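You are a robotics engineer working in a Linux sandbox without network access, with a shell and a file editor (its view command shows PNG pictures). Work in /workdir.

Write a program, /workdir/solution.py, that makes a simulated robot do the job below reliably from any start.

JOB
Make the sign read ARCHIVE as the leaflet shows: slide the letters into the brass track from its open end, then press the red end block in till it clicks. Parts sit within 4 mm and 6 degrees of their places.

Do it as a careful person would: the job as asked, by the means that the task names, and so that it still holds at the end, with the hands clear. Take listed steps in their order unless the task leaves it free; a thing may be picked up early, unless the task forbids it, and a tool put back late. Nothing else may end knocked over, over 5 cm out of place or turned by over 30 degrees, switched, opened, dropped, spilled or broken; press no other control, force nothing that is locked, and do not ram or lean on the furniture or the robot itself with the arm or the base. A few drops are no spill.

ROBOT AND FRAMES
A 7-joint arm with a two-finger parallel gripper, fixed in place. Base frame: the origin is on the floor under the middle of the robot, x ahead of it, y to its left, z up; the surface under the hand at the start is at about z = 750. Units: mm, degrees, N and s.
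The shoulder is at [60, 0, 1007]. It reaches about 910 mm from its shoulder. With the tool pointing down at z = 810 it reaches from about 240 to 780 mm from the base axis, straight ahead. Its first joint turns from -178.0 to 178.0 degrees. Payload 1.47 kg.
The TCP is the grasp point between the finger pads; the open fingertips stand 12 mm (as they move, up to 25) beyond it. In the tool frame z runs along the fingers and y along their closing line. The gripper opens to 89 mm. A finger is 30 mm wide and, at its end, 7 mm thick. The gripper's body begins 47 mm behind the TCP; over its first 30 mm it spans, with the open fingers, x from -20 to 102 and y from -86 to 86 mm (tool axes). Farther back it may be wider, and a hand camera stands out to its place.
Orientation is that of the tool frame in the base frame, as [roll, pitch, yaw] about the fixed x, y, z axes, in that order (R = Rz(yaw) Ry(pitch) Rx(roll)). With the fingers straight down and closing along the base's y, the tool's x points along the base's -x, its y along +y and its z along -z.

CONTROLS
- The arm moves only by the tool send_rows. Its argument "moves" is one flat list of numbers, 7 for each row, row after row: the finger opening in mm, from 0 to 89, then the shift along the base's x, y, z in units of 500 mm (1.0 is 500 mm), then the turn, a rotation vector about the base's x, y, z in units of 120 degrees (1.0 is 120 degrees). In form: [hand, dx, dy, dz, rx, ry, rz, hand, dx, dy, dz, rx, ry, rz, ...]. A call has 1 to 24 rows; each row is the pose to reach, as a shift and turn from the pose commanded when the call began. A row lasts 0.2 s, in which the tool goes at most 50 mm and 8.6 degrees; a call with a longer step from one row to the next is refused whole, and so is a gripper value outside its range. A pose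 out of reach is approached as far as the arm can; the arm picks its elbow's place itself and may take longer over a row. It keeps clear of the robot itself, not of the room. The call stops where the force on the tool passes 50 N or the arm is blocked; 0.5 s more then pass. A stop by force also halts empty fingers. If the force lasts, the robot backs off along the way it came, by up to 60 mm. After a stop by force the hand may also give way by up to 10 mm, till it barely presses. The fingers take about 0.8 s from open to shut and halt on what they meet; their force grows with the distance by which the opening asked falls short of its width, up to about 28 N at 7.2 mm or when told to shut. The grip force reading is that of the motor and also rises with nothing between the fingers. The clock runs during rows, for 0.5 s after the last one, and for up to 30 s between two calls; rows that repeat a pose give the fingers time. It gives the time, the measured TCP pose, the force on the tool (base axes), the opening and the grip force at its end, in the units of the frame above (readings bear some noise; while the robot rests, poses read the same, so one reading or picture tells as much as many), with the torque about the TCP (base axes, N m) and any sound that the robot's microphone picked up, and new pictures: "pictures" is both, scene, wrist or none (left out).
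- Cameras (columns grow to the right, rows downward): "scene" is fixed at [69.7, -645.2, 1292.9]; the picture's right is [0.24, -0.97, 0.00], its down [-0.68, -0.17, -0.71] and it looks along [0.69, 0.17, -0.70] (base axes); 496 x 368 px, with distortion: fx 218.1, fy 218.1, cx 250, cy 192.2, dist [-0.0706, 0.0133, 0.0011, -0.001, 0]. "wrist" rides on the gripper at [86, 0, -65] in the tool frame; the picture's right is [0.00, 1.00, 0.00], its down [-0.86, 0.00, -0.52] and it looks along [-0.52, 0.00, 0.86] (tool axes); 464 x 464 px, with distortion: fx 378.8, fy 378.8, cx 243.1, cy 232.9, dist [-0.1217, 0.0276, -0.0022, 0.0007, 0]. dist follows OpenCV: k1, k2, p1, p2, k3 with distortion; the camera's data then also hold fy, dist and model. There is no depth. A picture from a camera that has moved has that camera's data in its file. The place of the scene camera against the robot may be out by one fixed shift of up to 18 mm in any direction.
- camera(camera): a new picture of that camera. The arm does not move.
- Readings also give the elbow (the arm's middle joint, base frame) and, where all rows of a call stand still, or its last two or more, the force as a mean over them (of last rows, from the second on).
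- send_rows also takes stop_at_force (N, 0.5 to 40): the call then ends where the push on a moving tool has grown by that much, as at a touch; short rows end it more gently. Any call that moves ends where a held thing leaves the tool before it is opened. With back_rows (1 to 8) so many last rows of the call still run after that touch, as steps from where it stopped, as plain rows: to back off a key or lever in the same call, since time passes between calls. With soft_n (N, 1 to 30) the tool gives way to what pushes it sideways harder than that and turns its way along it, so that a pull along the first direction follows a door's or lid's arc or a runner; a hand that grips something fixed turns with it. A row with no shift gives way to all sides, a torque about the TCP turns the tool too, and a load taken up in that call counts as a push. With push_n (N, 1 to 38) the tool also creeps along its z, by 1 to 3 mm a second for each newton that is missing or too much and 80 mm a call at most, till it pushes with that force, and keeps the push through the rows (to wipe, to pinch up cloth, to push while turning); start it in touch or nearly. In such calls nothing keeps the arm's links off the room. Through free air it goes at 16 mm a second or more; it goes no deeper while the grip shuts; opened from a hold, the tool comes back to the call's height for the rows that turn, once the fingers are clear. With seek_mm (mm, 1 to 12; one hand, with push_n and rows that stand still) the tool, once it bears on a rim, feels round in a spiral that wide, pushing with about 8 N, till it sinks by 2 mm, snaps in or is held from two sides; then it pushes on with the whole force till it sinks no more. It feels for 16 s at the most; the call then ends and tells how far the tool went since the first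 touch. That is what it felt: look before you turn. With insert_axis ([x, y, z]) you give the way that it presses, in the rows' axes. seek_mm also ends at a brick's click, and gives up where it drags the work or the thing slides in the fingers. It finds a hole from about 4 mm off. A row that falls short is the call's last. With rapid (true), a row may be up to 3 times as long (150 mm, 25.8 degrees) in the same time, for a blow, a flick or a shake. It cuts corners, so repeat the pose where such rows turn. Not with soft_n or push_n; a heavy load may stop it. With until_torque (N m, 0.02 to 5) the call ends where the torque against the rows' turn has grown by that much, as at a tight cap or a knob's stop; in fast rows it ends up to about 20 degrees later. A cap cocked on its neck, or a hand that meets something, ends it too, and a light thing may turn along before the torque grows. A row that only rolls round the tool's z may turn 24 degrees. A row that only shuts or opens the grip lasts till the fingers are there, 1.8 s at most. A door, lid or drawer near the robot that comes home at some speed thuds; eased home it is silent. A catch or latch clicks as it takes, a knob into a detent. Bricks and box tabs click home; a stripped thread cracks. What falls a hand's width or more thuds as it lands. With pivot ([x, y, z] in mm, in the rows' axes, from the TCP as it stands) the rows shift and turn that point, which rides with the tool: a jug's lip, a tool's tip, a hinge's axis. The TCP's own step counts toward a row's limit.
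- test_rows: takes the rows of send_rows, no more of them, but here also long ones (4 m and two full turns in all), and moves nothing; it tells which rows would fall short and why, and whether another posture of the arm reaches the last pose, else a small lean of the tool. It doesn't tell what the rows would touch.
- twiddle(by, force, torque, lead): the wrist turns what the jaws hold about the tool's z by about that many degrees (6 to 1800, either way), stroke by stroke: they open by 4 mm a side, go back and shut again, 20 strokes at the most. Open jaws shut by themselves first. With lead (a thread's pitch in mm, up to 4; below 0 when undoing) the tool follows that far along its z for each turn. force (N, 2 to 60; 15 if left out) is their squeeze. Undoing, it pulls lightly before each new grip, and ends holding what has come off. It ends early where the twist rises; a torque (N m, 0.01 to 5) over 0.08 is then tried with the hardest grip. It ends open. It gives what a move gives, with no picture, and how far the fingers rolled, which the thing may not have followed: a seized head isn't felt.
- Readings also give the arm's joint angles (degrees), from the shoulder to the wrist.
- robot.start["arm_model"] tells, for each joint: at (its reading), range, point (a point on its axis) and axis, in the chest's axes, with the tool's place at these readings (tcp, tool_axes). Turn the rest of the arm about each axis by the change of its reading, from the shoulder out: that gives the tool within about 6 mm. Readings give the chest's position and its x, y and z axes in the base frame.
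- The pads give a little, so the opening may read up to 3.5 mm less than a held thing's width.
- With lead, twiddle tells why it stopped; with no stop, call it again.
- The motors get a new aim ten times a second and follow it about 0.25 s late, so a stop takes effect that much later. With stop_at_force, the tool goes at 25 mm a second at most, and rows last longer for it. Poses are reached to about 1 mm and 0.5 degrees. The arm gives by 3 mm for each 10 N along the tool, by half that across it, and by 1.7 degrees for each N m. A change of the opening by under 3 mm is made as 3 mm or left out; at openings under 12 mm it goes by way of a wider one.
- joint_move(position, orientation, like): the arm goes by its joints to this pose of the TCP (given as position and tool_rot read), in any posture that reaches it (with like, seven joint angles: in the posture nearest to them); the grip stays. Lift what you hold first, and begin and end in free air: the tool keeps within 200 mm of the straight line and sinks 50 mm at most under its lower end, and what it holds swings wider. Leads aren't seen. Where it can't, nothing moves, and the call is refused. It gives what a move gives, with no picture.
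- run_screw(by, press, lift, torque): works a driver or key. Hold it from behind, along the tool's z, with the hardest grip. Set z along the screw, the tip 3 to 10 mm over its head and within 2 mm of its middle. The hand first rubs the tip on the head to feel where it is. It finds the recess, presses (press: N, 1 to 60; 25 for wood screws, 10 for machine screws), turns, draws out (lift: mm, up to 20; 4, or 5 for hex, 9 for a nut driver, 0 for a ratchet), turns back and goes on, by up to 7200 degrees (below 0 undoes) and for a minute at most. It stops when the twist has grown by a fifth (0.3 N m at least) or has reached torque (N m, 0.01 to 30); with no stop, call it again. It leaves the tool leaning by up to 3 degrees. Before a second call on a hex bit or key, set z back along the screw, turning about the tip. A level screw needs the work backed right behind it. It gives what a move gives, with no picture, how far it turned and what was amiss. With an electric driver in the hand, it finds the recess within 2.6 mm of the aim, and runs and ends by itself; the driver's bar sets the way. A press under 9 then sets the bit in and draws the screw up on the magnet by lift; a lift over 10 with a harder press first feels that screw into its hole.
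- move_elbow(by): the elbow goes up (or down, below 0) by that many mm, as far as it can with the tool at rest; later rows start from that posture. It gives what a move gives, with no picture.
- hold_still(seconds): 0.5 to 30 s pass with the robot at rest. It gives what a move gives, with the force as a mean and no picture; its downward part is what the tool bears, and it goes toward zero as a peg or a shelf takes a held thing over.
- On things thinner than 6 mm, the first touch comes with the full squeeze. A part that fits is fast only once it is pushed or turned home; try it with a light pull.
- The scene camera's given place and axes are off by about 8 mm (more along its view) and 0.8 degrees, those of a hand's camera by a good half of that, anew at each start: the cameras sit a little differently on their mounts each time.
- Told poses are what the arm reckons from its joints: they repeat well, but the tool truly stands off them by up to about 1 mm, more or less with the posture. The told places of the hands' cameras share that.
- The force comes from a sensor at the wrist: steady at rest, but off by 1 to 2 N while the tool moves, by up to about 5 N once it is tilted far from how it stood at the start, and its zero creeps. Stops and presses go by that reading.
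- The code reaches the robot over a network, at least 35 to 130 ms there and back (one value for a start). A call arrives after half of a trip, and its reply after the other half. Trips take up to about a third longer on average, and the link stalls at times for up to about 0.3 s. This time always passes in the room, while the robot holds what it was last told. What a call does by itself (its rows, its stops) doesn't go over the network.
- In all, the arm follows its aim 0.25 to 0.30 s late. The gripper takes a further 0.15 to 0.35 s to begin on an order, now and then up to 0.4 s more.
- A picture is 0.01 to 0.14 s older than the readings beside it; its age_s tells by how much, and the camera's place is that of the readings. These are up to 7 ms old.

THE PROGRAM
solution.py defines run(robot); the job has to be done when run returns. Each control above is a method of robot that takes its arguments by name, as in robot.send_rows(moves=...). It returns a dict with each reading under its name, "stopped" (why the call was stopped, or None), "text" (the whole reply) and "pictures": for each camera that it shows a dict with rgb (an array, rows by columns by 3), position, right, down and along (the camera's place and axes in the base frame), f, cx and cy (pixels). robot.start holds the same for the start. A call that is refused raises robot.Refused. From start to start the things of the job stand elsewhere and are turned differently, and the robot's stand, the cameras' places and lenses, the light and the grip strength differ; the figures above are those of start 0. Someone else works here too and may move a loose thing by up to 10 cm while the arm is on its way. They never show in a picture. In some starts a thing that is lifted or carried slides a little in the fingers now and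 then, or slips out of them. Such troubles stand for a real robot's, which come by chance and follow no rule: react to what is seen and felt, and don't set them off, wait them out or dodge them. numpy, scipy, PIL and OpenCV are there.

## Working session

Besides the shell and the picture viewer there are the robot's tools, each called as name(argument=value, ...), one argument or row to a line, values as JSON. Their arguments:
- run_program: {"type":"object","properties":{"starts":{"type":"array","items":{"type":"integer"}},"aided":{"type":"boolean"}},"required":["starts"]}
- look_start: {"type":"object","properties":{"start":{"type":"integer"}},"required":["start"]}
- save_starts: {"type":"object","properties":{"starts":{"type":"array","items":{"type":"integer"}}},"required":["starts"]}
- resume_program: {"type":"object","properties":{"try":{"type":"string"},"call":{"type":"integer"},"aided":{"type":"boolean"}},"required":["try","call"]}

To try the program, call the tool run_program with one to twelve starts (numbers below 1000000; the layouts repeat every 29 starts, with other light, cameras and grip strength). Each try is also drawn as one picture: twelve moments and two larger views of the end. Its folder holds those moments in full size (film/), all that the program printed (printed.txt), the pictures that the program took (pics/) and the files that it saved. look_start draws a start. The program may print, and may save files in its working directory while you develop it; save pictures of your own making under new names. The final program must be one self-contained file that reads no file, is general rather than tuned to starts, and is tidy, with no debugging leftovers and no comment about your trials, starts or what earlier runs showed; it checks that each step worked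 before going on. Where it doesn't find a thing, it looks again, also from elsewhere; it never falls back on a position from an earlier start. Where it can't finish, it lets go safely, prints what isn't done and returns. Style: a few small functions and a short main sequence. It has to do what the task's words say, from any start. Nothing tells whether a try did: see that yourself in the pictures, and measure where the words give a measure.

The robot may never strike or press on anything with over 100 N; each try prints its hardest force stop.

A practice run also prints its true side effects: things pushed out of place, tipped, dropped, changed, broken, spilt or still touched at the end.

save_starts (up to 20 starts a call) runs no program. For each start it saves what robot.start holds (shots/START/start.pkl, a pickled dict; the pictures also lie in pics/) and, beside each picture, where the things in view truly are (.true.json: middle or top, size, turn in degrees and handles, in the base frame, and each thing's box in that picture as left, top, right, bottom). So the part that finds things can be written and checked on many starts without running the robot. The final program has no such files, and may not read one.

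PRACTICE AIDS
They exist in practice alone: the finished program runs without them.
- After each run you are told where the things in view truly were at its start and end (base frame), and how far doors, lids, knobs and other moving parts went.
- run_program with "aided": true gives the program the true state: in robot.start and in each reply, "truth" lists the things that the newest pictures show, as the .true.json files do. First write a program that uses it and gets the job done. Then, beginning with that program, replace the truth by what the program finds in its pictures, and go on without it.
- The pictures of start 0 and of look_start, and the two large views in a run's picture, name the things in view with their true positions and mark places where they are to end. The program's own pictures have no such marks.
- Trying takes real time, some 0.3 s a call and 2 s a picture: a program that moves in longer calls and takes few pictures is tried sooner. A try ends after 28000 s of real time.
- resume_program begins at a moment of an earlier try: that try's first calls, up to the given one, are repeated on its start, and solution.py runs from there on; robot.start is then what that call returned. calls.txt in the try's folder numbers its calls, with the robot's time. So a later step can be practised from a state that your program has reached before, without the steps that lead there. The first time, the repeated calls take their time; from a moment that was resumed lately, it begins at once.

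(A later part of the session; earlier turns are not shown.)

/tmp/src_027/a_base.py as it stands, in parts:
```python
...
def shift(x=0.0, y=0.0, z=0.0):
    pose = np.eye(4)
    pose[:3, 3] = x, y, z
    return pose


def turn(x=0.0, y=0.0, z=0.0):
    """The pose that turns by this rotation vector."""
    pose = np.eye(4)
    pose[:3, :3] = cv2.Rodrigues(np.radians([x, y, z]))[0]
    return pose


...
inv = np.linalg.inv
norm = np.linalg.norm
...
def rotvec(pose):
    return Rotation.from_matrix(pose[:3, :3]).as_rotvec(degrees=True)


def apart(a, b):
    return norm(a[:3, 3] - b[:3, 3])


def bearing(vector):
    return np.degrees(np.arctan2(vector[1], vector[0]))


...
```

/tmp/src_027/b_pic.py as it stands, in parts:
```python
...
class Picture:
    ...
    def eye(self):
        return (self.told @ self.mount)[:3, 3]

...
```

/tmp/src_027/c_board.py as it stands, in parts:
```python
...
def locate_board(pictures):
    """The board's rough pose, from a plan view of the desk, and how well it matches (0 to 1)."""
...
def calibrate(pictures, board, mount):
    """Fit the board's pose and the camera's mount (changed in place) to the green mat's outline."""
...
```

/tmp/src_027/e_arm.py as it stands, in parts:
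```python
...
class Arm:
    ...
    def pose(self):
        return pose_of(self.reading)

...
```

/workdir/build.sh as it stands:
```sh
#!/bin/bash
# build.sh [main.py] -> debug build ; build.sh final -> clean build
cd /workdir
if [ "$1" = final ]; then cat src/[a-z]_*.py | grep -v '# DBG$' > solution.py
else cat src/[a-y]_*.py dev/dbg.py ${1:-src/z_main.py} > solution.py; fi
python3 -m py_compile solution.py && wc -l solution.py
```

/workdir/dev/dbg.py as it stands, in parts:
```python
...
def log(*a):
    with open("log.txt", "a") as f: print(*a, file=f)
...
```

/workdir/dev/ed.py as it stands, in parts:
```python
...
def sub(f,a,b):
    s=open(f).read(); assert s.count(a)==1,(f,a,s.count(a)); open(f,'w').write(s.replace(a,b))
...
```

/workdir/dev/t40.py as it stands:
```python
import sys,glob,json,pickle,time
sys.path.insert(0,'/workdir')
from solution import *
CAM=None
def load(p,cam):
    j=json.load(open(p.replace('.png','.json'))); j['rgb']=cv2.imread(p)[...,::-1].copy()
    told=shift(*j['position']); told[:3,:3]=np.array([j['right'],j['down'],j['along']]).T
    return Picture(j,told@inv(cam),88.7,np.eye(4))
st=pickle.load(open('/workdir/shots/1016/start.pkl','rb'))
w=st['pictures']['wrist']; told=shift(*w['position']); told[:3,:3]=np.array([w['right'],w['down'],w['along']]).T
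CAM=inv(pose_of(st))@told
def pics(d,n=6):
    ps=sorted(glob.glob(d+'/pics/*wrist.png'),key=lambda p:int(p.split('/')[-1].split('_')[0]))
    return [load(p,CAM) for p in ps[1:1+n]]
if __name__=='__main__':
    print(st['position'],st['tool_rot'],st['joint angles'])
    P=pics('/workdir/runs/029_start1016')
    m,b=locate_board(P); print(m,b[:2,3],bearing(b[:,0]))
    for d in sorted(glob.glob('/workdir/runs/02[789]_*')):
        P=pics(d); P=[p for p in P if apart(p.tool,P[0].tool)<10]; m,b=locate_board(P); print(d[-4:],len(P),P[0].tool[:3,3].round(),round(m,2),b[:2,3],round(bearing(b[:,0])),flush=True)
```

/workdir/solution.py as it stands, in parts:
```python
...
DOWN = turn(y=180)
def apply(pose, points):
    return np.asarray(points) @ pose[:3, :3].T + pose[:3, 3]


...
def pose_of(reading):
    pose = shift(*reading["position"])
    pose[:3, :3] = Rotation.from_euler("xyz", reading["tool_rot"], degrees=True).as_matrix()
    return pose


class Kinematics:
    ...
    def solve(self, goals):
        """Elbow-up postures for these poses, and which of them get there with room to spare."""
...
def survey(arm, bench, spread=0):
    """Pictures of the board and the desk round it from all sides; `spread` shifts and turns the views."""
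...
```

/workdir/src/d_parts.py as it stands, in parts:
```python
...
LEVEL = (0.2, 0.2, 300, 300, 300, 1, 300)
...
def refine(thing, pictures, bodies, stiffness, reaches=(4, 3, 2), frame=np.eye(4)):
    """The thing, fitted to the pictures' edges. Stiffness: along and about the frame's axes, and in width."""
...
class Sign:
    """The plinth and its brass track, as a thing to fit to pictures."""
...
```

```bash
cd /workdir; grep -n "def locate_board" -A30 src/c_board.py; grep -n "def find_board" -A20 src/f_travel.py; cat dev/ed.py
```

```text
10:def locate_board(pictures):
11-    """The board's rough pose, from a plan view of the desk, and how well it matches (0 to 1)."""
12-    cell = 6
13-    axis = np.arange(-1100, 1101, cell)
14-    grid = plan_grid(axis, axis, BOARD_TOP)
15-    total, count = np.zeros(grid.shape[:2]), np.zeros(grid.shape[:2])
16-    for picture in pictures:
17-        weight = picture.shows(grid) * (300 / norm(grid - picture.eye, axis=2)) ** 2
18-        total += weight * np.log(sample(picture.smooth, picture.project(grid))[..., :2].min(2) + 20)
19-        count += weight
20-    seen = (count > 0).astype(np.float32)
21-    plan = (total / (count + 1e-9)).astype(np.float32)
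22-    around = plan_grid(*[np.arange(-372, 373, cell)] * 2, 0)
23-    best = 0.0, None
24-    for yaw in range(0, 360, 3):
25-        x, y, _ = np.moveaxis(apply(turn(z=-yaw), around), -1, 0)
26-        window = np.float32((abs(x) < 315) & (y > -100) & (y < 150))
27-        wood = (abs(x) < 275) & (y > -58) & ((abs(x) > 130) | (abs(y) > 45))
28-        bright = window * wood
29-        n, b, p, pp, pb = (cv2.filter2D(image, -1, kernel, borderType=cv2.BORDER_CONSTANT) for image, kernel in
30-                           ((seen, window), (seen, bright), (plan, window), (plan ** 2, window), (plan, bright)))
31-        n = np.maximum(n, 1)
32-        match = (pb - p * b / n) / np.sqrt(np.maximum((pp - p * p / n) * (b - b * b / n), 1e3))
33-        match *= np.minimum(1, n / window.sum() / 0.6)
34-        if match.max() > best[0]:
35-            best = match.max(), shift(*grid.reshape(-1, 3)[match.argmax(), :2]) @ turn(z=yaw)
36-    return best
37-
38-
39-def calibrate(pictures, board, mount):
40-    """Fit the board's pose and the camera's mount (changed in place) to the green mat's outline."""
159:def find_board(arm):
160-    """Turn the wrist camera round where the hand is; failing that, from higher up and to both sides."""
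161-    pictures, start = [], arm.pose
162-    for aside, higher in ((0, 0), (0, 50), (-35, 50), (35, 50)):
163-        place = turn(z=aside) @ shift(z=higher) @ start
164-        poses = np.array([place @ turn(z=roll) for roll in range(0, 360, 60)])
165-        postures, solved = arm.kinematics.solve(poses)
166-        for index in np.argsort(-postures[:, 6] * np.sign(arm.posture[6])):
167-            if solved[index]:
168-                arm.swing(poses[index], postures[index])
169-                pictures.append(arm.look())
170-        match, board = locate_board(pictures)
171-        log("BOARD", match, board if board is None else board[:2, 3])  # DBG
172-        if match > 0.6:
173-            return Bench(board, board)
174-    raise Trouble("the parts board was not found")
175-
176-
177-def survey(arm, bench, spread=0):
178-    """Pictures of the board and the desk round it from all sides; `spread` shifts and turns the views."""
179-    open_up(arm, bench)
A,P,C,D,E,F,G,Z=['/workdir/src/'+n for n in('a_base.py','b_pic.py','c_board.py','d_parts.py','e_arm.py','f_travel.py','g_handle.py','z_main.py')]
def sub(f,a,b):
    s=open(f).read(); assert s.count(a)==1,(f,a,s.count(a)); open(f,'w').write(s.replace(a,b))
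def redef(f,name,new):
    import re
    s=open(f).read(); m=re.search(r'^def '+name+r'\(.*?(?=\n\n\n|\Z)',s,re.S|re.M); assert m,name
    open(f,'w').write(s[:m.start()]+new.strip('\n')+('\n' if m.end()==len(s) else '')+s[m.end():])
```

```bash
cd /workdir/dev; python3 - <<'EOF'
exec(open('ed.py').read())
sub(C,'''def locate_board(pictures):
    """The board's rough pose, from a plan view of the desk, and how well it matches (0 to 1)."""
''','''def guess_boards(pictures):
    """The board's likeliest rough poses, from the pattern of light and dark in a plan view."""
''')
sub(C,'''    best = 0.0, None
    for yaw in range(0, 360, 3):
''','''    best, yaws = np.zeros(plan.shape), np.zeros(plan.shape)
    for yaw in range(0, 360, 3):
''')
sub(C,'''        if match.max() > best[0]:
            best = match.max(), shift(*grid.reshape(-1, 3)[match.argmax(), :2]) @ turn(z=yaw)
    return best
''','''        best, yaws = np.maximum(best, match), np.where(match > best, yaw, yaws)
    peaks = np.argsort(-best * (best == maximum_filter(best, 11)), axis=None)[:12]
    return [shift(*grid.reshape(-1, 3)[peak, :2]) @ turn(z=yaws.flat[peak]) for peak in peaks]
''')
sub(F,'''def find_board(arm):
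''','''def confirm_board(pictures, guess, mount):
    """How well the edges of the mat and of the sign bear out a guess at the board, and the fitted pose."""
    board, agreeing = calibrate(pictures, guess, mount)
    sign = refine(Sign(board), pictures, [], LEVEL)
    mount[:] = np.eye(4)
    return agreeing + max(sign.evidence, 0) / 500, board


def find_board(arm):
''')
sub(F,'''        match, board = locate_board(pictures)
        log("BOARD", match, board if board is None else board[:2, 3])  # DBG
        if match > 0.6:
''','''        fits = [confirm_board(pictures, guess, arm.mount) for guess in guess_boards(pictures)]
        proof, board = max(fits, key=lambda fit: fit[0])
        log("BOARD", proof, board[:2, 3])  # DBG
        if proof > 0.55:
''')
EOF
cd ..; ./build.sh final; cd dev; cat > t44.py <<'EOF'
from t40 import *
for d in sorted(glob.glob('/workdir/runs/02[789]_*')+glob.glob('/workdir/runs/020_*'))[int(sys.argv[1])::2]:
    P=pics(d); P=[p for p in P if apart(p.tool,P[0].tool)<10]
    mount=np.eye(4); t=time.process_time()
    for p in P: p.mount=mount
    fits=[confirm_board(P,g,mount) for g in guess_boards(P)]
    k=int(np.argmax([f[0] for f in fits])); s,b=fits[k]
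    print(d[-4:],'rank',k,'proof %.2f'%s,b[:2,3].round(),round(bearing(b[:,0]),1),'best other %.2f'%max(f[0] for f in fits if apart(f[1],b)>12 or norm(rotvec(inv(b)@f[1]))>5),'cpu %.1f'%(time.process_time()-t),flush=True)
EOF
export OMP_NUM_THREADS=1; python3 t44.py 0 > /tmp/o0 & python3 t44.py 1 > /tmp/o1; wait; cat /tmp/o0 /tmp/o1
```

```text
1624 solution.py
rt62 rank 0 proof 2.36 [ 257. -511.] -134.9 best other 0.25 cpu 3.6
rt66 rank 0 proof 2.08 [ 398. -441.] -135.0 best other 0.29 cpu 3.5
rt68 rank 0 proof 1.45 [ 400. -367.] -134.5 best other 0.27 cpu 3.6
rt70 rank 0 proof 2.72 [ 327. -438.] -134.5 best other 0.34 cpu 3.8
rt76 rank 0 proof 1.50 [ 258. -511.] -134.6 best other 0.26 cpu 3.7
1020 rank 0 proof 2.21 [ 361. -476.] -135.2 best other 0.19 cpu 3.7
1031 rank 0 proof 3.03 [ 362. -405.] -134.9 best other 0.19 cpu 3.6
1035 rank 0 proof 2.16 [ 363. -405.] -135.1 best other 0.25 cpu 3.6
1039 rank 0 proof 1.91 [ 327. -511.] -135.1 best other 0.22 cpu 3.5
1041 rank 0 proof 0.57 [ 329. -431.] -134.9 best other 0.22 cpu 3.4
1015 rank 0 proof 2.00 [ 397. -371.] -135.0 best other 0.34 cpu 3.4
1019 rank 0 proof 1.18 [ 256. -509.] -135.4 best other 0.14 cpu 3.6
1028 rank 0 proof 2.52 [ 293. -473.] -134.9 best other 0.24 cpu 3.5
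1033 rank 0 proof 2.24 [ 257. -511.] -134.8 best other 0.22 cpu 3.4
1038 rank 0 proof 2.11 [ 363. -546.] -135.1 best other 0.19 cpu 3.5
1016 rank 1 proof 1.35 [ 432. -404.] -135.1 best other 0.11 cpu 3.4
1023 rank 0 proof 2.67 [ 399. -440.] -134.6 best other 0.20 cpu 3.3
1025 rank 0 proof 2.31 [ 399. -371.] -135.2 best other 0.23 cpu 3.2
1027 rank 0 proof 1.86 [ 325. -440.] -135.6 best other 0.21 cpu 3.3
1030 rank 0 proof 2.86 [ 398. -370.] -135.0 best other 0.27 cpu 3.1
rt65 rank 0 proof 0.96 [ 256. -510.] -135.2 best other 0.18 cpu 3.8
rt67 rank 0 proof 1.99 [ 432. -474.] -134.9 best other 0.29 cpu 3.6
rt69 rank 0 proof 0.68 [ 401. -509.] -135.0 best other 0.23 cpu 3.7
rt73 rank 1 proof 1.23 [ 397. -368.] -134.7 best other 0.43 cpu 3.6
rt80 rank 0 proof 2.14 [ 292. -545.] -134.7 best other 0.31 cpu 3.6
1022 rank 0 proof 1.68 [ 257. -511.] -134.9 best other 0.19 cpu 3.7
1034 rank 0 proof 2.10 [ 399. -440.] -135.0 best other 0.21 cpu 3.7
1036 rank 0 proof 2.60 [ 363. -475.] -134.6 best other 0.36 cpu 3.7
1040 rank 0 proof 1.81 [ 467. -441.] -135.3 best other 0.19 cpu 3.7
1042 rank 0 proof 1.15 [ 469. -439.] -135.1 best other 0.22 cpu 3.5
1017 rank 0 proof 1.14 [ 256. -514.] -135.1 best other 0.17 cpu 3.6
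1021 rank 0 proof 1.06 [ 365. -473.] -134.9 best other 0.25 cpu 3.4
1032 rank 0 proof 0.90 [ 395. -367.] -135.3 best other 0.18 cpu 3.4
1037 rank 0 proof 1.93 [ 291. -547.] -135.0 best other 0.24 cpu 3.3
1043 rank 0 proof 2.09 [ 329. -439.] -134.6 best other 0.22 cpu 3.3
1018 rank 0 proof 2.43 [ 399. -370.] -135.2 best other 0.33 cpu 3.3
1024 rank 0 proof 1.14 [ 434. -479.] -135.8 best other 0.17 cpu 3.4
1026 rank 0 proof 0.51 [ 397. -510.] -134.8 best other 0.20 cpu 3.4
1029 rank 0 proof 0.81 [ 329. -438.] -134.8 best other 0.23 cpu 3.3
```

```bash
cd /workdir/dev; cat > t45.py <<'EOF'
import sys,pickle,collections,time,glob
sys.path.insert(0,'/workdir')
import solution as S
from solution import *
class R: Refused=KeyError
class Fake(Arm):
    pose=posture=None; opening=89
    def __init__(s,st):
        r=R(); r.start=st; super().__init__(r); s.pose=pose_of(st); s.posture=np.array(st['joint angles']); s.notes=[]
    def move(s,goal,pace=0,**o):
        q,ok=s.kinematics.solve(goal)
        if not ok[0]: s.notes.append('unreach')
        if abs(q[0]-s.posture).max()>60: s.notes.append('jump')
        s.pose,s.posture=goal,q[0]; return True
    def swing(s,goal,q): s.pose,s.posture=goal,q; return True
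    def set_grip(s,o): s.grip=s.opening=o
    def look(s): return s.pose
BASE={0:(398,-370),1:(433,-405),2:(257,-511),3:(398,-370),4:(257,-511),5:(363,-476),6:(363,-476),7:(257,-511),8:(398,-440),9:(434,-476),10:(398,-370),11:(398,-511),12:(327,-440),13:(292,-476),14:(328,-441),15:(398,-370),16:(363,-405),17:(398,-370),18:(257,-511),19:(398,-440),20:(363,-405),21:(363,-476),22:(292,-547),23:(363,-547),24:(327,-511),25:(469,-440),26:(328,-441),27:(469,-440),28:(327,-440)}
rng=np.random.default_rng(int(sys.argv[1])); C=collections.Counter(); t0=time.time()
ST={s:pickle.load(open(f'/workdir/shots/{s}/start.pkl','rb')) for s in range(29)}
if sys.argv[1]=='0':
    a=np.array([[norm(st['position'][:2]),bearing(st['position']),st['position'][2],st['tool_rot'][2]%360,st['chest position'][2]] for st in ST.values()]); print(a.min(0),a.max(0))
while time.time()-t0<480:
    s=int(rng.integers(29)); arm=Fake(ST[int(rng.integers(29))])
    p=apply(turn(z=rng.uniform(-110,8)),[rng.uniform(350,550),0,rng.uniform(1000,1125)])
    arm.pose=shift(*p)@DOWN; arm.posture=arm.kinematics.solve(arm.pose)[0][0]
    B=shift(*np.add(BASE[s],rng.normal(0,4,2)))@turn(z=-135+rng.normal(0,0.5))
    rounds=iter([0]*int(rng.choice([0,0,0,1,2,3]))+[1])
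    S.guess_boards=lambda P:[B]; S.confirm_board=lambda P,g,m:(next(rounds),B)
    try:
        b=find_board(arm); survey(arm,b,0); r='ok'+''.join(set(arm.notes))
        if rng.random()<0.3: survey(arm,b,rng.choice([0.5,0.4,-0.5,1.2])); r='ok2'+''.join(set(arm.notes))
    except Trouble as e: r=str(e)
    C[r]+=1
    if r not in('ok','ok2'): print(s,p.round(),r,flush=True)
print(C)
EOF
export OMP_NUM_THREADS=1; python3 t45.py 0 > /tmp/o0 2>&1 & python3 t45.py 1 > /tmp/o1 2>&1; wait; tail -20 /tmp/o0; tail -20 /tmp/o1
```

```text
[ 366.76455663  -94.0708157  1007.3         179.9        1006.8       ] [ 534.16530213    1.29998368 1115.1         180.2        1007.2       ]
Counter({'ok': 168, 'ok2': 70})
17 [-157. -453. 1090.] the arm has no clear way
17 [-179. -518. 1059.] the arm has no clear way
Counter({'ok': 171, 'ok2': 67, 'the arm has no clear way': 2})
```

```bash
cd /workdir; cp -r src /tmp/src_030; grep -c "DBG\|log(\"" solution.py; python3 -c "import solution"
```

```text
0
```

run_program(
  starts=[1016,1026],
  aided=false,
)

```text
start 1016: the program ran to its end; ended at 860 s after 471 calls; force stops 0; side effects: none; picture: runs/031_start1016/film.png
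truly, at the start (base frame, mm): letter a tile middle [520.0, -456.0, 782.0], turned -135.0 degrees; letter r tile middle [314.0, -553.0, 782.0], turned 120.0 degrees; letter c tile middle [382.0, -341.0, 770.0], turned -72.0 degrees; letter h tile middle [210.0, -612.0, 770.0], turned 157.0 degrees; letter i tile middle [465.0, -477.0, 782.0], turned 103.0 degrees; letter v tile middle [499.0, -218.0, 770.0], turned 52.0 degrees; letter e tile middle [600.0, -349.0, 782.0], turned 37.0 degrees; end block middle [295.0, -648.0, 770.0], turned 49.0 degrees; sign base middle [433.0, -405.0, 785.0], turned -135.0 degrees; letter f tile middle [407.0, -569.0, 782.0], turned -135.0 degrees; sign parts board middle [470.0, -442.0, 764.0], turned -135.0 degrees
truly, at the end (base frame, mm): letter a tile middle [498.0, -340.0, 805.0], turned -135.0 degrees; letter r tile middle [479.0, -360.0, 805.0], turned -135.0 degrees; letter c tile middle [460.0, -379.0, 805.0], turned -135.0 degrees; letter h tile middle [441.0, -398.0, 805.0], turned -135.0 degrees; letter i tile middle [426.0, -414.0, 805.0], turned -135.0 degrees; letter v tile middle [410.0, -430.0, 805.0], turned -135.0 degrees; letter e tile middle [391.0, -449.0, 805.0], turned -135.0 degrees; end block middle [370.0, -470.0, 797.0], turned 45.0 degrees; sign base middle [434.0, -406.0, 785.0], turned -135.0 degrees; sign parts board middle [470.0, -442.0, 764.0], turned -135.0 degrees; letter n tile middle [580.0, -396.0, 782.0], turned -135.0 degrees; letter f tile middle [407.0, -569.0, 782.0], turned -135.0 degrees; sign leaflet middle [646.0, -596.0, 883.0], turned -136.0 degrees
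truly, parts that move: white-clipped folder cover turns from 0 (shut) to 182 (open) degrees: -0 at the start, -0 to -0 on the way, -0 at the end; manila folder cover turns from 0 (shut) to 182 (open) degrees: -0 at the start, -0 to -0 on the way, -0 at the end; navy folder cover turns from 0 (shut) to 182 (open) degrees: -0 at the start, -0 to -0 on the way, -0 at the end
The sign reads ARCHIVE and the end block is home.

start 1026: the program ran to its end; ended at 979 s after 554 calls; force stops 0; side effects: none; picture: runs/031_start1026/film.png
truly, at the start (base frame, mm): letter a tile middle [496.0, -532.0, 782.0], turned -171.0 degrees; letter r tile middle [262.0, -642.0, 782.0], turned 169.0 degrees; letter c tile middle [326.0, -445.0, 770.0], turned -69.0 degrees; letter h tile middle [174.0, -744.0, 770.0], turned 118.0 degrees; letter i tile middle [427.0, -606.0, 782.0], turned -29.0 degrees; letter v tile middle [484.0, -290.0, 765.0], turned 128.0 degrees; letter e tile middle [615.0, -364.0, 782.0], turned -124.0 degrees; index card middle [764.0, -311.0, 751.0], turned -132.0 degrees
truly, at the end (base frame, mm): letter a tile middle [463.0, -447.0, 805.0], turned -135.0 degrees; letter r tile middle [444.0, -466.0, 805.0], turned -135.0 degrees; letter c tile middle [425.0, -485.0, 805.0], turned -135.0 degrees; letter h tile middle [406.0, -505.0, 805.0], turned -135.0 degrees; letter i tile middle [391.0, -520.0, 805.0], turned -135.0 degrees; letter v tile middle [375.0, -536.0, 805.0], turned -135.0 degrees; letter e tile middle [356.0, -555.0, 805.0], turned -135.0 degrees; end block middle [334.0, -576.0, 797.0], turned 45.0 degrees; sign base middle [398.0, -512.0, 785.0], turned -135.0 degrees; sign parts board middle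 [435.0, -548.0, 764.0], turned -135.0 degrees; letter n tile middle [545.0, -502.0, 782.0], turned -135.0 degrees; letter f tile middle [371.0, -675.0, 782.0], turned -135.0 degrees; stationery drawer middle [328.0, -328.0, 637.0], slid to 0.0 (shut 0.0, open 270.0); sign leaflet middle [618.0, -700.0, 883.0], turned -134.0 degrees
truly, parts that move: stationery drawer slides from 0 (shut) to 270 (open) mm: 0 at the start, 0 to 0 on the way, 0 at the end; white-clipped folder cover turns from 0 (shut) to 182 (open) degrees: -0 at the start, -0 to -0 on the way, -0 at the end; manila folder cover turns from 0 (shut) to 182 (open) degrees: -0 at the start, -0 to -0 on the way, -0 at the end; navy folder cover turns from 0 (shut) to 182 (open) degrees: -0 at the start, -0 to -0 on the way, -0 at the end
V: the part is not in the fingers; looking again
The sign reads ARCHIVE and the end block is home.
```

run_program(
  starts=[58001,58002,58004,58007,58009,58011,58013,58017,58018,58020,58023,58024],
  aided=false,
)

```text
start 58001: the program ran to its end; ended at 1237 s after 681 calls; force stops 0; side effects: none; picture: runs/032_start58001/film.png
truly, at the start (base frame, mm): letter a tile middle [520.0, -456.0, 782.0], turned -135.0 degrees; letter r tile middle [314.0, -553.0, 782.0], turned 120.0 degrees; letter c tile middle [382.0, -341.0, 770.0], turned -72.0 degrees; letter h tile middle [210.0, -612.0, 770.0], turned 157.0 degrees; letter i tile middle [465.0, -477.0, 782.0], turned 103.0 degrees; letter v tile middle [499.0, -218.0, 770.0], turned 52.0 degrees; letter e tile middle [600.0, -348.0, 782.0], turned 37.0 degrees; end block middle [295.0, -648.0, 770.0], turned 49.0 degrees
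truly, at the end (base frame, mm): letter a tile middle [507.0, -336.0, 805.0], turned -131.0 degrees; letter r tile middle [489.0, -357.0, 805.0], turned -131.0 degrees; letter c tile middle [472.0, -377.0, 805.0], turned -130.0 degrees; letter h tile middle [454.0, -398.0, 805.0], turned -130.0 degrees; letter i tile middle [440.0, -415.0, 805.0], turned -130.0 degrees; letter v tile middle [426.0, -432.0, 805.0], turned -130.0 degrees; letter e tile middle [408.0, -452.0, 805.0], turned -130.0 degrees; end block middle [388.0, -475.0, 797.0], turned 49.0 degrees; sign base middle [447.0, -405.0, 785.0], turned -131.0 degrees; sign parts board middle [470.0, -442.0, 764.0], turned -135.0 degrees; letter n tile middle [580.0, -396.0, 782.0], turned -135.0 degrees; letter f tile middle [407.0, -569.0, 782.0], turned -135.0 degrees; sign leaflet middle [646.0, -596.0, 883.0], turned -136.0 degrees
truly, parts that move: white-clipped folder cover turns from 0 (shut) to 182 (open) degrees: -0 at the start, -0 to -0 on the way, -0 at the end; manila folder cover turns from 0 (shut) to 182 (open) degrees: -0 at the start, -0 to -0 on the way, -0 at the end; navy folder cover turns from 0 (shut) to 182 (open) degrees: -0 at the start, -0 to -0 on the way, -0 at the end
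end block: the tile did not slide home; looking again
The sign reads ARCHIVE and the end block is home.

start 58002: the program ran to its end; ended at 1223 s after 668 calls; force stops 0; side effects: none; picture: runs/032_start58002/film.png
truly, at the start (base frame, mm): letter a tile middle [327.0, -600.0, 782.0], turned 58.0 degrees; letter r tile middle [17.0, -742.0, 770.0], turned -17.0 degrees; letter c tile middle [114.0, -519.0, 758.0], turned -115.0 degrees; letter h tile middle [160.0, -659.0, 782.0], turned 1.0 degrees; letter i tile middle [315.0, -537.0, 782.0], turned 86.0 degrees; letter v tile middle [329.0, -312.0, 770.0], turned 147.0 degrees; letter e tile middle [447.0, -351.0, 782.0], turned -122.0 degrees; end block middle [118.0, -807.0, 758.0], turned -17.0 degrees; sign base middle [257.0, -511.0, 785.0], turned -135.0 degrees; letter n tile middle [403.0, -502.0, 782.0], turned -135.0 degrees; sign parts board middle [293.0, -548.0, 764.0], turned -135.0 degrees
truly, at the end (base frame, mm): letter a tile middle [322.0, -447.0, 805.0], turned -135.0 degrees; letter r tile middle [303.0, -466.0, 805.0], turned -135.0 degrees; letter c tile middle [284.0, -485.0, 805.0], turned -135.0 degrees; letter h tile middle [264.0, -504.0, 805.0], turned -135.0 degrees; letter i tile middle [249.0, -519.0, 805.0], turned -135.0 degrees; letter v tile middle [233.0, -535.0, 805.0], turned -135.0 degrees; letter e tile middle [214.0, -554.0, 805.0], turned -135.0 degrees; end block middle [193.0, -576.0, 797.0], turned 45.0 degrees; sign base middle [257.0, -511.0, 785.0], turned -135.0 degrees; sign parts board middle [294.0, -548.0, 764.0], turned -135.0 degrees; letter n tile middle [403.0, -502.0, 782.0], turned -135.0 degrees; letter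 f tile middle [230.0, -675.0, 782.0], turned -135.0 degrees; sign leaflet middle [460.0, -703.0, 883.0], turned -135.0 degrees
truly, parts that move: white-clipped folder cover turns from 0 (shut) to 182 (open) degrees: -0 at the start, -0 to -0 on the way, -0 at the end; manila folder cover turns from 0 (shut) to 182 (open) degrees: -0 at the start, -0 to -0 on the way, -0 at the end; navy folder cover turns from 0 (shut) to 182 (open) degrees: -0 at the start, -0 to -0 on the way, -0 at the end
C: the part is not where it was; looking again
end block: the part is not in the fingers; looking again
The sign reads ARCHIVE and the end block is home.

start 58004: the program ran to its end; ended at 1209 s after 656 calls; force stops 0; side effects: none; picture: runs/032_start58004/film.png
truly, at the start (base frame, mm): letter a tile middle [360.0, -600.0, 782.0], turned -49.0 degrees; letter r tile middle [105.0, -620.0, 782.0], turned -17.0 degrees; letter c tile middle [179.0, -462.0, 770.0], turned -176.0 degrees; letter h tile middle [62.0, -751.0, 770.0], turned -49.0 degrees; letter i tile middle [296.0, -602.0, 782.0], turned -37.0 degrees; letter v tile middle [262.0, -373.0, 765.0], turned -38.0 degrees; letter e tile middle [492.0, -433.0, 782.0], turned 149.0 degrees; end block middle [75.0, -793.0, 758.0], turned -140.0 degrees; letter n tile middle [403.0, -502.0, 782.0], turned -135.0 degrees; sign base middle [257.0, -511.0, 785.0], turned -135.0 degrees; index card middle [622.0, -311.0, 751.0], turned -132.0 degrees; sign parts board middle [294.0, -548.0, 764.0], turned -135.0 degrees; rubber stamp middle [700.0, -375.0, 789.0], turned -130.0 degrees; sign leaflet middle [460.0, -718.0, 883.0], turned -135.0 degrees
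truly, at the end (base frame, mm): letter a tile middle [322.0, -447.0, 805.0], turned -135.0 degrees; letter r tile middle [302.0, -466.0, 805.0], turned -135.0 degrees; letter c tile middle [283.0, -484.0, 805.0], turned -135.0 degrees; letter h tile middle [264.0, -504.0, 805.0], turned -135.0 degrees; letter i tile middle [249.0, -519.0, 805.0], turned -135.0 degrees; letter v tile middle [233.0, -535.0, 805.0], turned -135.0 degrees; letter e tile middle [214.0, -554.0, 805.0], turned -135.0 degrees; end block middle [193.0, -576.0, 797.0], turned 45.0 degrees; sign base middle [257.0, -511.0, 785.0], turned -135.0 degrees; sign parts board middle [294.0, -548.0, 764.0], turned -135.0 degrees; letter n tile middle [403.0, -502.0, 782.0], turned -135.0 degrees; letter f tile middle [230.0, -675.0, 782.0], turned -135.0 degrees; sign leaflet middle [460.0, -718.0, 883.0], turned -135.0 degrees
truly, parts that move: white-clipped folder cover turns from 0 (shut) to 182 (open) degrees: -0 at the start, -0 to -0 on the way, -0 at the end; manila folder cover turns from 0 (shut) to 182 (open) degrees: -0 at the start, -0 to -0 on the way, -0 at the end; navy folder cover turns from 0 (shut) to 182 (open) degrees: -0 at the start, -0 to -0 on the way, -0 at the end
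V: the held thing left the tool; looking again
The sign reads ARCHIVE and the end block is home.

start 58007: the program ran to its end; ended at 1171 s after 644 calls; force stops 0; side effects: none; picture: runs/032_start58007/film.png
truly, at the start (base frame, mm): letter a tile middle [349.0, -526.0, 782.0], turned 101.0 degrees; letter r tile middle [76.0, -568.0, 763.0], turned 138.0 degrees; letter c tile middle [397.0, -322.0, 782.0], turned -172.0 degrees; letter h tile middle [134.0, -619.0, 782.0], turned 179.0 degrees; letter i tile middle [312.0, -609.0, 782.0], turned -69.0 degrees; letter v tile middle [206.0, -424.0, 765.0], turned -35.0 degrees; letter e tile middle [495.0, -372.0, 782.0], turned 35.0 degrees; end block middle [229.0, -814.0, 758.0], turned 155.0 degrees; sign base middle [257.0, -511.0, 785.0], turned -135.0 degrees; letter f tile middle [230.0, -675.0, 782.0], turned -135.0 degrees; sign parts board middle [294.0, -548.0, 764.0], turned -135.0 degrees
truly, at the end (base frame, mm): letter a tile middle [322.0, -447.0, 805.0], turned -135.0 degrees; letter r tile middle [302.0, -466.0, 805.0], turned -135.0 degrees; letter c tile middle [284.0, -485.0, 805.0], turned -135.0 degrees; letter h tile middle [264.0, -505.0, 805.0], turned -135.0 degrees; letter i tile middle [249.0, -520.0, 805.0], turned -135.0 degrees; letter v tile middle [233.0, -536.0, 805.0], turned -135.0 degrees; letter e tile middle [214.0, -555.0, 805.0], turned -135.0 degrees; end block middle [193.0, -576.0, 797.0], turned 45.0 degrees; sign base middle [257.0, -512.0, 785.0], turned -135.0 degrees; sign parts board middle [294.0, -548.0, 764.0], turned -135.0 degrees; letter n tile middle [403.0, -502.0, 782.0], turned -135.0 degrees; letter f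 tile middle [230.0, -675.0, 782.0], turned -135.0 degrees; sign leaflet middle [458.0, -705.0, 883.0], turned -134.0 degrees
truly, parts that move: white-clipped folder cover turns from 0 (shut) to 182 (open) degrees: -0 at the start, -0 to -0 on the way, -0 at the end; manila folder cover turns from 0 (shut) to 182 (open) degrees: -0 at the start, -0 to -0 on the way, -0 at the end; navy folder cover turns from 0 (shut) to 182 (open) degrees: -0 at the start, -0 to -0 on the way, -0 at the end
end block: the part had to be dragged into the open; looking again
The sign reads ARCHIVE and the end block is home.

start 58009: the program ran to its end; ended at 1293 s after 720 calls; force stops 0; side effects: none; picture: runs/032_start58009/film.png
truly, at the start (base frame, mm): letter a tile middle [499.0, -516.0, 782.0], turned 6.0 degrees; letter r tile middle [291.0, -600.0, 782.0], turned -65.0 degrees; letter c tile middle [359.0, -397.0, 758.0], turned 34.0 degrees; letter h tile middle [255.0, -631.0, 782.0], turned 6.0 degrees; letter i tile middle [447.0, -541.0, 783.0], turned -28.0 degrees; letter v tile middle [505.0, -267.0, 770.0], turned -4.0 degrees; letter e tile middle [692.0, -266.0, 770.0], turned 129.0 degrees; end block middle [340.0, -673.0, 770.0], turned 34.0 degrees
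truly, at the end (base frame, mm): letter a tile middle [499.0, -411.0, 805.0], turned -135.0 degrees; letter r tile middle [479.0, -431.0, 805.0], turned -135.0 degrees; letter c tile middle [461.0, -450.0, 805.0], turned -135.0 degrees; letter h tile middle [441.0, -469.0, 805.0], turned -135.0 degrees; letter i tile middle [426.0, -484.0, 805.0], turned -135.0 degrees; letter v tile middle [410.0, -500.0, 805.0], turned -135.0 degrees; letter e tile middle [391.0, -519.0, 805.0], turned -135.0 degrees; end block middle [370.0, -541.0, 797.0], turned 45.0 degrees; sign base middle [434.0, -476.0, 785.0], turned -135.0 degrees; sign parts board middle [470.0, -513.0, 764.0], turned -135.0 degrees; letter n tile middle [580.0, -467.0, 782.0], turned -135.0 degrees; letter f tile middle [407.0, -640.0, 782.0], turned -135.0 degrees; stationery drawer middle [363.0, -292.0, 637.0], slid to 0.0 (shut 0.0, open 270.0); sign leaflet middle [627.0, -687.0, 883.0], turned -136.0 degrees
truly, parts that move: stationery drawer slides from 0 (shut) to 270 (open) mm: 0 at the start, 0 to 0 on the way, 0 at the end; white-clipped folder cover turns from 0 (shut) to 182 (open) degrees: -0 at the start, -0 to -0 on the way, -0 at the end; manila folder cover turns from 0 (shut) to 182 (open) degrees: -0 at the start, -0 to -0 on the way, -0 at the end; navy folder cover turns from 0 (shut) to 182 (open) degrees: -0 at the start, -0 to -0 on the way, -0 at the end; cleaning drawer slides from 0 (shut) to 270 (open) mm: 0 at the start, 0 to 0 on the way, 0 at the end
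C: the part is not where it was; looking again
C: the part is not in the fingers; looking again
C: the part is not in the fingers; looking again
The sign reads ARCHIVE and the end block is home.

start 58011: the program ran to its end; ended at 812 s after 449 calls; force stops 0; side effects: none; picture: runs/032_start58011/film.png
truly, at the start (base frame, mm): letter a tile middle [496.0, -532.0, 782.0], turned -171.0 degrees; letter r tile middle [262.0, -642.0, 782.0], turned 169.0 degrees; letter c tile middle [326.0, -445.0, 770.0], turned -69.0 degrees; letter h tile middle [174.0, -744.0, 770.0], turned 118.0 degrees; letter i tile middle [427.0, -606.0, 782.0], turned -29.0 degrees; letter v tile middle [484.0, -290.0, 765.0], turned 128.0 degrees; letter e tile middle [615.0, -364.0, 782.0], turned -124.0 degrees; end block middle [336.0, -752.0, 770.0], turned -102.0 degrees; sign base middle [398.0, -511.0, 785.0], turned -135.0 degrees; sign parts board middle [435.0, -548.0, 764.0], turned -135.0 degrees; letter f tile middle [371.0, -675.0, 782.0], turned -135.0 degrees
truly, at the end (base frame, mm): letter a tile middle [463.0, -447.0, 805.0], turned -135.0 degrees; letter r tile middle [444.0, -466.0, 805.0], turned -135.0 degrees; letter c tile middle [425.0, -485.0, 805.0], turned -135.0 degrees; letter h tile middle [406.0, -504.0, 805.0], turned -135.0 degrees; letter i tile middle [390.0, -520.0, 805.0], turned -135.0 degrees; letter v tile middle [374.0, -535.0, 805.0], turned -135.0 degrees; letter e tile middle [356.0, -555.0, 805.0], turned -135.0 degrees; end block middle [334.0, -576.0, 797.0], turned 45.0 degrees; sign base middle [399.0, -511.0, 785.0], turned -135.0 degrees; sign parts board middle [435.0, -548.0, 764.0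], turned -135.0 degrees; letter n tile middle [545.0, -502.0, 782.0], turned -135.0 degrees; letter f tile middle [371.0, -675.0, 782.0], turned -135.0 degrees; sign leaflet middle [618.0, -700.0, 883.0], turned -134.0 degrees
truly, parts that move: white-clipped folder cover turns from 0 (shut) to 182 (open) degrees: -0 at the start, -0 to -0 on the way, -0 at the end; manila folder cover turns from 0 (shut) to 182 (open) degrees: -0 at the start, -0 to -0 on the way, -0 at the end; navy folder cover turns from 0 (shut) to 182 (open) degrees: -0 at the start, -0 to -0 on the way, -0 at the end
The sign reads ARCHIVE and the end block is home.

start 58013: the program ran to its end; ended at 729 s after 388 calls; force stops 0; side effects: none; picture: runs/032_start58013/film.png
truly, at the start (base frame, mm): letter a tile middle [409.0, -533.0, 782.0], turned -112.0 degrees; letter r tile middle [126.0, -636.0, 782.0], turned -90.0 degrees; letter c tile middle [255.0, -387.0, 770.0], turned -84.0 degrees; letter h tile middle [109.0, -701.0, 770.0], turned 157.0 degrees; letter i tile middle [326.0, -520.0, 783.0], turned -122.0 degrees; letter v tile middle [394.0, -361.0, 782.0], turned 52.0 degrees; letter e tile middle [534.0, -259.0, 770.0], turned -150.0 degrees; end block middle [170.0, -779.0, 758.0], turned 31.0 degrees; sign base middle [292.0, -476.0, 785.0], turned -135.0 degrees; letter f tile middle [265.0, -640.0, 782.0], turned -135.0 degrees; sign parts board middle [329.0, -513.0, 764.0], turned -135.0 degrees
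truly, at the end (base frame, mm): letter a tile middle [357.0, -411.0, 805.0], turned -135.0 degrees; letter r tile middle [338.0, -431.0, 805.0], turned -135.0 degrees; letter c tile middle [319.0, -450.0, 805.0], turned -135.0 degrees; letter h tile middle [300.0, -469.0, 805.0], turned -135.0 degrees; letter i tile middle [284.0, -484.0, 805.0], turned -135.0 degrees; letter v tile middle [269.0, -500.0, 805.0], turned -135.0 degrees; letter e tile middle [250.0, -519.0, 805.0], turned -135.0 degrees; end block middle [111.0, -509.0, 758.0], turned 30.0 degrees; sign base middle [292.0, -476.0, 785.0], turned -135.0 degrees; letter f tile middle [265.0, -640.0, 782.0], turned -135.0 degrees; sign parts board middle [329.0, -513.0, 764.0], turned -135.0 degrees; letter n tile middle [439.0, -467.0, 782.0], turned -135.0 degrees
truly, parts that move: white-clipped folder cover turns from 0 (shut) to 182 (open) degrees: -0 at the start, -0 to -0 on the way, -0 at the end; manila folder cover turns from 0 (shut) to 182 (open) degrees: -0 at the start, -0 to -0 on the way, -0 at the end; navy folder cover turns from 0 (shut) to 182 (open) degrees: -0 at the start, -0 to -0 on the way, -0 at the end
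end block: the part is not where it was; looking again
end block: the arm has no clear way; looking again
end block: the arm has no clear way; looking again
end block: the arm has no clear way; looking again
end block: the arm has no clear way; looking again
end block: the arm has no clear way; looking again
end block: the arm has no clear way; looking again
end block: the arm has no clear way; looking again
end block: the arm has no clear way; looking again
end block: the arm has no clear way; looking again
end block: the arm has no clear way; looking again
end block: the arm has no clear way; looking again
end block: the arm has no clear way; looking again
end block: the arm has no clear way; looking again
end block: the arm has no clear way; looking again
end block: the arm has no clear way; looking again
end block: the arm has no clear way; looking again
end block: the arm has no clear way; looking again
end block: the arm has no clear way; looking again
end block: the arm has no clear way; looking again
Stopped: end block could not be put in place
Not in place: end block

start 58017: the program ran to its end; ended at 1134 s after 636 calls; force stops 0; side effects: none; picture: runs/032_start58017/film.png
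truly, at the start (base frame, mm): letter a tile middle [471.0, -400.0, 782.0], turned 124.0 degrees; letter r tile middle [204.0, -494.0, 782.0], turned -91.0 degrees; letter c tile middle [292.0, -357.0, 770.0], turned -101.0 degrees; letter h tile middle [154.0, -552.0, 770.0], turned 117.0 degrees; letter i tile middle [440.0, -452.0, 782.0], turned -117.0 degrees; letter v tile middle [521.0, -189.0, 782.0], turned 70.0 degrees; letter e tile middle [712.0, -246.0, 762.0], turned -16.0 degrees; end block middle [344.0, -684.0, 758.0], turned -92.0 degrees; sign base middle [398.0, -370.0, 785.0], turned -135.0 degrees; sign parts board middle [435.0, -407.0, 764.0], turned -135.0 degrees; letter f tile middle [371.0, -534.0, 782.0], turned -135.0 degrees; letter n tile middle [545.0, -361.0, 782.0], turned -135.0 degrees; sign leaflet middle [605.0, -564.0, 883.0], turned -134.0 degrees
truly, at the end (base frame, mm): letter a tile middle [463.0, -305.0, 805.0], turned -135.0 degrees; letter r tile middle [444.0, -325.0, 805.0], turned -135.0 degrees; letter c tile middle [425.0, -344.0, 805.0], turned -135.0 degrees; letter h tile middle [406.0, -363.0, 805.0], turned -135.0 degrees; letter i tile middle [390.0, -378.0, 805.0], turned -135.0 degrees; letter v tile middle [375.0, -395.0, 805.0], turned -135.0 degrees; letter e tile middle [356.0, -414.0, 805.0], turned -135.0 degrees; end block middle [334.0, -435.0, 797.0], turned -135.0 degrees; sign base middle [399.0, -370.0, 785.0], turned -135.0 degrees; sign parts board middle [435.0, -407.0, 764.0], turned -135.0 degrees; letter n tile middle [545.0, -361.0, 782.0], turned -135.0 degrees; letter f tile middle [371.0, -534.0, 782.0], turned -135.0 degrees; sign leaflet middle [605.0, -564.0, 883.0], turned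 -134.0 degrees
truly, parts that move: white-clipped folder cover turns from 0 (shut) to 182 (open) degrees: -0 at the start, -0 to -0 on the way, -0 at the end; manila folder cover turns from 0 (shut) to 182 (open) degrees: -0 at the start, -0 to -0 on the way, -0 at the end; navy folder cover turns from 0 (shut) to 182 (open) degrees: -0 at the start, -0 to -0 on the way, -0 at the end
H: the held thing left the tool; looking again
The sign reads ARCHIVE and the end block is home.

start 58018: the program ran to its end; ended at 830 s after 447 calls; force stops 0; side effects: none; picture: runs/032_start58018/film.png
truly, at the start (base frame, mm): letter a tile middle [388.0, -559.0, 782.0], turned -61.0 degrees; letter r tile middle [61.0, -741.0, 770.0], turned -71.0 degrees; letter c tile middle [254.0, -398.0, 770.0], turned 144.0 degrees; letter h tile middle [45.0, -687.0, 782.0], turned 162.0 degrees; letter i tile middle [319.0, -606.0, 782.0], turned -18.0 degrees; letter v tile middle [167.0, -481.0, 770.0], turned -99.0 degrees; letter e tile middle [482.0, -367.0, 782.0], turned 6.0 degrees; end block middle [129.0, -803.0, 758.0], turned -72.0 degrees; sign base middle [257.0, -511.0, 785.0], turned -135.0 degrees; letter f tile middle [230.0, -675.0, 782.0], turned -135.0 degrees; sign parts board middle [294.0, -548.0, 764.0], turned -135.0 degrees
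truly, at the end (base frame, mm): letter a tile middle [322.0, -447.0, 805.0], turned -135.0 degrees; letter r tile middle [302.0, -466.0, 805.0], turned -135.0 degrees; letter c tile middle [283.0, -485.0, 805.0], turned -135.0 degrees; letter h tile middle [264.0, -504.0, 805.0], turned -135.0 degrees; letter i tile middle [249.0, -520.0, 805.0], turned -135.0 degrees; letter v tile middle [233.0, -536.0, 805.0], turned -135.0 degrees; letter e tile middle [213.0, -555.0, 805.0], turned -135.0 degrees; end block middle [193.0, -576.0, 797.0], turned 45.0 degrees; sign base middle [257.0, -512.0, 785.0], turned -135.0 degrees; sign parts board middle [294.0, -548.0, 764.0], turned -135.0 degrees; letter n tile middle [403.0, -502.0, 782.0], turned -135.0 degrees; letter f tile middle [230.0, -675.0, 782.0], turned -135.0 degrees; sign leaflet middle [440.0, -725.0, 883.0], turned -137.0 degrees
truly, parts that move: white-clipped folder cover turns from 0 (shut) to 182 (open) degrees: -0 at the start, -0 to -0 on the way, -0 at the end; manila folder cover turns from 0 (shut) to 182 (open) degrees: -0 at the start, -0 to -0 on the way, -0 at the end; navy folder cover turns from 0 (shut) to 182 (open) degrees: -0 at the start, -0 to -0 on the way, -0 at the end
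The sign reads ARCHIVE and the end block is home.

start 58020: the program ran to its end; ended at 1098 s after 599 calls; force stops 0; side effects: none; picture: runs/032_start58020/film.png
truly, at the start (base frame, mm): letter a tile middle [406.0, -455.0, 782.0], turned -71.0 degrees; letter r tile middle [137.0, -612.0, 763.0], turned -125.0 degrees; letter c tile middle [401.0, -227.0, 770.0], turned 178.0 degrees; letter h tile middle [207.0, -593.0, 782.0], turned -161.0 degrees; letter i tile middle [378.0, -494.0, 782.0], turned -41.0 degrees; letter v tile middle [430.0, -198.0, 758.0], turned -111.0 degrees; letter e tile middle [605.0, -310.0, 782.0], turned -14.0 degrees; end block middle [190.0, -677.0, 758.0], turned 15.0 degrees; letter n tile middle [509.0, -396.0, 782.0], turned -135.0 degrees; sign base middle [363.0, -405.0, 785.0], turned -135.0 degrees; sign parts board middle [400.0, -442.0, 764.0], turned -135.0 degrees; letter f tile middle [336.0, -569.0, 782.0], turned -135.0 degrees; sign leaflet middle [539.0, -622.0, 883.0], turned -135.0 degrees; index card middle [728.0, -205.0, 751.0], turned -132.0 degrees
truly, at the end (base frame, mm): letter a tile middle [428.0, -341.0, 805.0], turned -135.0 degrees; letter r tile middle [408.0, -360.0, 805.0], turned -135.0 degrees; letter c tile middle [390.0, -379.0, 805.0], turned -135.0 degrees; letter h tile middle [370.0, -398.0, 805.0], turned -135.0 degrees; letter i tile middle [355.0, -414.0, 805.0], turned -135.0 degrees; letter v tile middle [339.0, -430.0, 805.0], turned -135.0 degrees; letter e tile middle [320.0, -449.0, 805.0], turned -135.0 degrees; end block middle [299.0, -470.0, 797.0], turned 45.0 degrees; sign base middle [363.0, -405.0, 785.0], turned -135.0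 degrees; sign parts board middle [400.0, -442.0, 764.0], turned -135.0 degrees; letter n tile middle [509.0, -396.0, 782.0], turned -135.0 degrees; letter f tile middle [336.0, -569.0, 782.0], turned -135.0 degrees; sign leaflet middle [539.0, -622.0, 883.0], turned -135.0 degrees
truly, parts that move: white-clipped folder cover turns from 0 (shut) to 182 (open) degrees: -0 at the start, -0 to -0 on the way, -0 at the end; manila folder cover turns from 0 (shut) to 182 (open) degrees: -0 at the start, -0 to -0 on the way, -0 at the end; navy folder cover turns from 0 (shut) to 182 (open) degrees: -0 at the start, -0 to -0 on the way, -0 at the end
The sign reads ARCHIVE and the end block is home.

start 58023: the program ran to its end; ended at 1027 s after 573 calls; force stops 1, the hardest at 50 N; side effects: none; picture: runs/032_start58023/film.png
truly, at the start (base frame, mm): letter a tile middle [470.0, -570.0, 782.0], turned 11.0 degrees; letter r tile middle [170.0, -687.0, 782.0], turned 33.0 degrees; letter c tile middle [388.0, -398.0, 770.0], turned -90.0 degrees; letter h tile middle [151.0, -777.0, 770.0], turned -2.0 degrees; letter i tile middle [394.0, -607.0, 782.0], turned -163.0 degrees; letter v tile middle [474.0, -437.0, 782.0], turned 79.0 degrees; letter e tile middle [556.0, -421.0, 782.0], turned 169.0 degrees; end block middle [295.0, -814.0, 770.0], turned 45.0 degrees; index card middle [728.0, -346.0, 751.0], turned -132.0 degrees
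truly, at the end (base frame, mm): letter a tile middle [428.0, -482.0, 805.0], turned -135.0 degrees; letter r tile middle [408.0, -502.0, 805.0], turned -135.0 degrees; letter c tile middle [390.0, -520.0, 805.0], turned -135.0 degrees; letter h tile middle [370.0, -540.0, 805.0], turned -135.0 degrees; letter i tile middle [355.0, -555.0, 805.0], turned -135.0 degrees; letter v tile middle [339.0, -571.0, 805.0], turned -135.0 degrees; letter e tile middle [320.0, -590.0, 805.0], turned -135.0 degrees; end block middle [299.0, -611.0, 797.0], turned -135.0 degrees; sign base middle [363.0, -547.0, 785.0], turned -135.0 degrees; sign parts board middle [400.0, -583.0, 764.0], turned -135.0 degrees; letter f tile middle [336.0, -711.0, 782.0], turned -135.0 degrees; stationery drawer middle [292.0, -363.0, 637.0], slid to 0.0 (shut 0.0, open 270.0); sign leaflet middle [582.0, -713.0, 883.0], turned -135.0 degrees
truly, parts that move: stationery drawer slides from 0 (shut) to 270 (open) mm: 0 at the start, 0 to 0 on the way, 0 at the end; white-clipped folder cover turns from 0 (shut) to 182 (open) degrees: -0 at the start, -0 to -0 on the way, -0 at the end; manila folder cover turns from 0 (shut) to 182 (open) degrees: -0 at the start, -0 to -0 on the way, -0 at the end; navy folder cover turns from 0 (shut) to 182 (open) degrees: -0 at the start, -0 to -0 on the way, -0 at the end
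I: the part is not in the fingers; looking again
The sign reads ARCHIVE and the end block is home.

start 58024: the program ran to its end; ended at 1362 s after 784 calls; force stops 0; side effects: none; picture: runs/032_start58024/film.png
truly, at the start (base frame, mm): letter a tile middle [460.0, -568.0, 782.0], turned -99.0 degrees; letter r tile middle [112.0, -731.0, 770.0], turned 6.0 degrees; letter c tile middle [364.0, -333.0, 763.0], turned -52.0 degrees; letter h tile middle [185.0, -712.0, 782.0], turned -1.0 degrees; letter i tile middle [357.0, -619.0, 782.0], turned -135.0 degrees; letter v tile middle [435.0, -264.0, 758.0], turned -169.0 degrees; letter e tile middle [601.0, -331.0, 758.0], turned -32.0 degrees; end block middle [335.0, -640.0, 770.0], turned -44.0 degrees; sign base middle [327.0, -511.0, 785.0], turned -135.0 degrees; sign parts board middle [364.0, -548.0, 764.0], turned -135.0 degrees; letter n tile middle [474.0, -502.0, 782.0], turned -135.0 degrees; letter f tile middle [301.0, -675.0, 782.0], turned -135.0 degrees; sign leaflet middle [559.0, -676.0, 883.0], turned -135.0 degrees; stationery drawer middle [257.0, -328.0, 637.0], slid to 0.0 (shut 0.0, open 270.0)
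truly, at the end (base frame, mm): letter a tile middle [393.0, -447.0, 805.0], turned -135.0 degrees; letter r tile middle [373.0, -466.0, 805.0], turned -135.0 degrees; letter c tile middle [354.0, -485.0, 805.0], turned -135.0 degrees; letter h tile middle [335.0, -504.0, 805.0], turned -135.0 degrees; letter i tile middle [320.0, -519.0, 805.0], turned -135.0 degrees; letter v tile middle [304.0, -536.0, 805.0], turned -135.0 degrees; letter e tile middle [285.0, -555.0, 805.0], turned -135.0 degrees; end block middle [264.0, -576.0, 797.0], turned 45.0 degrees; sign base middle [328.0, -511.0, 785.0], turned -135.0 degrees; sign parts board middle [364.0, -548.0, 764.0], turned -135.0 degrees; letter n tile middle [474.0, -502.0, 782.0], turned -135.0 degrees; letter f tile middle [301.0, -675.0, 782.0], turned -135.0 degrees; stationery drawer middle [257.0, -328.0, 637.0], slid to 0.0 (shut 0.0, open 270.0); sign leaflet middle [559.0, -676.0, 883.0], turned -135.0 degrees
truly, parts that move: stationery drawer slides from 0 (shut) to 270 (open) mm: 0 at the start, 0 to 0 on the way, 0 at the end; white-clipped folder cover turns from 0 (shut) to 182 (open) degrees: -0 at the start, -0 to -0 on the way, -0 at the end; manila folder cover turns from 0 (shut) to 182 (open) degrees: -0 at the start, -0 to -0 on the way, -0 at the end; navy folder cover turns from 0 (shut) to 182 (open) degrees: -0 at the start, -0 to -0 on the way, -0 at the end
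C: the held thing left the tool; looking again
The sign reads ARCHIVE and the end block is home.
```

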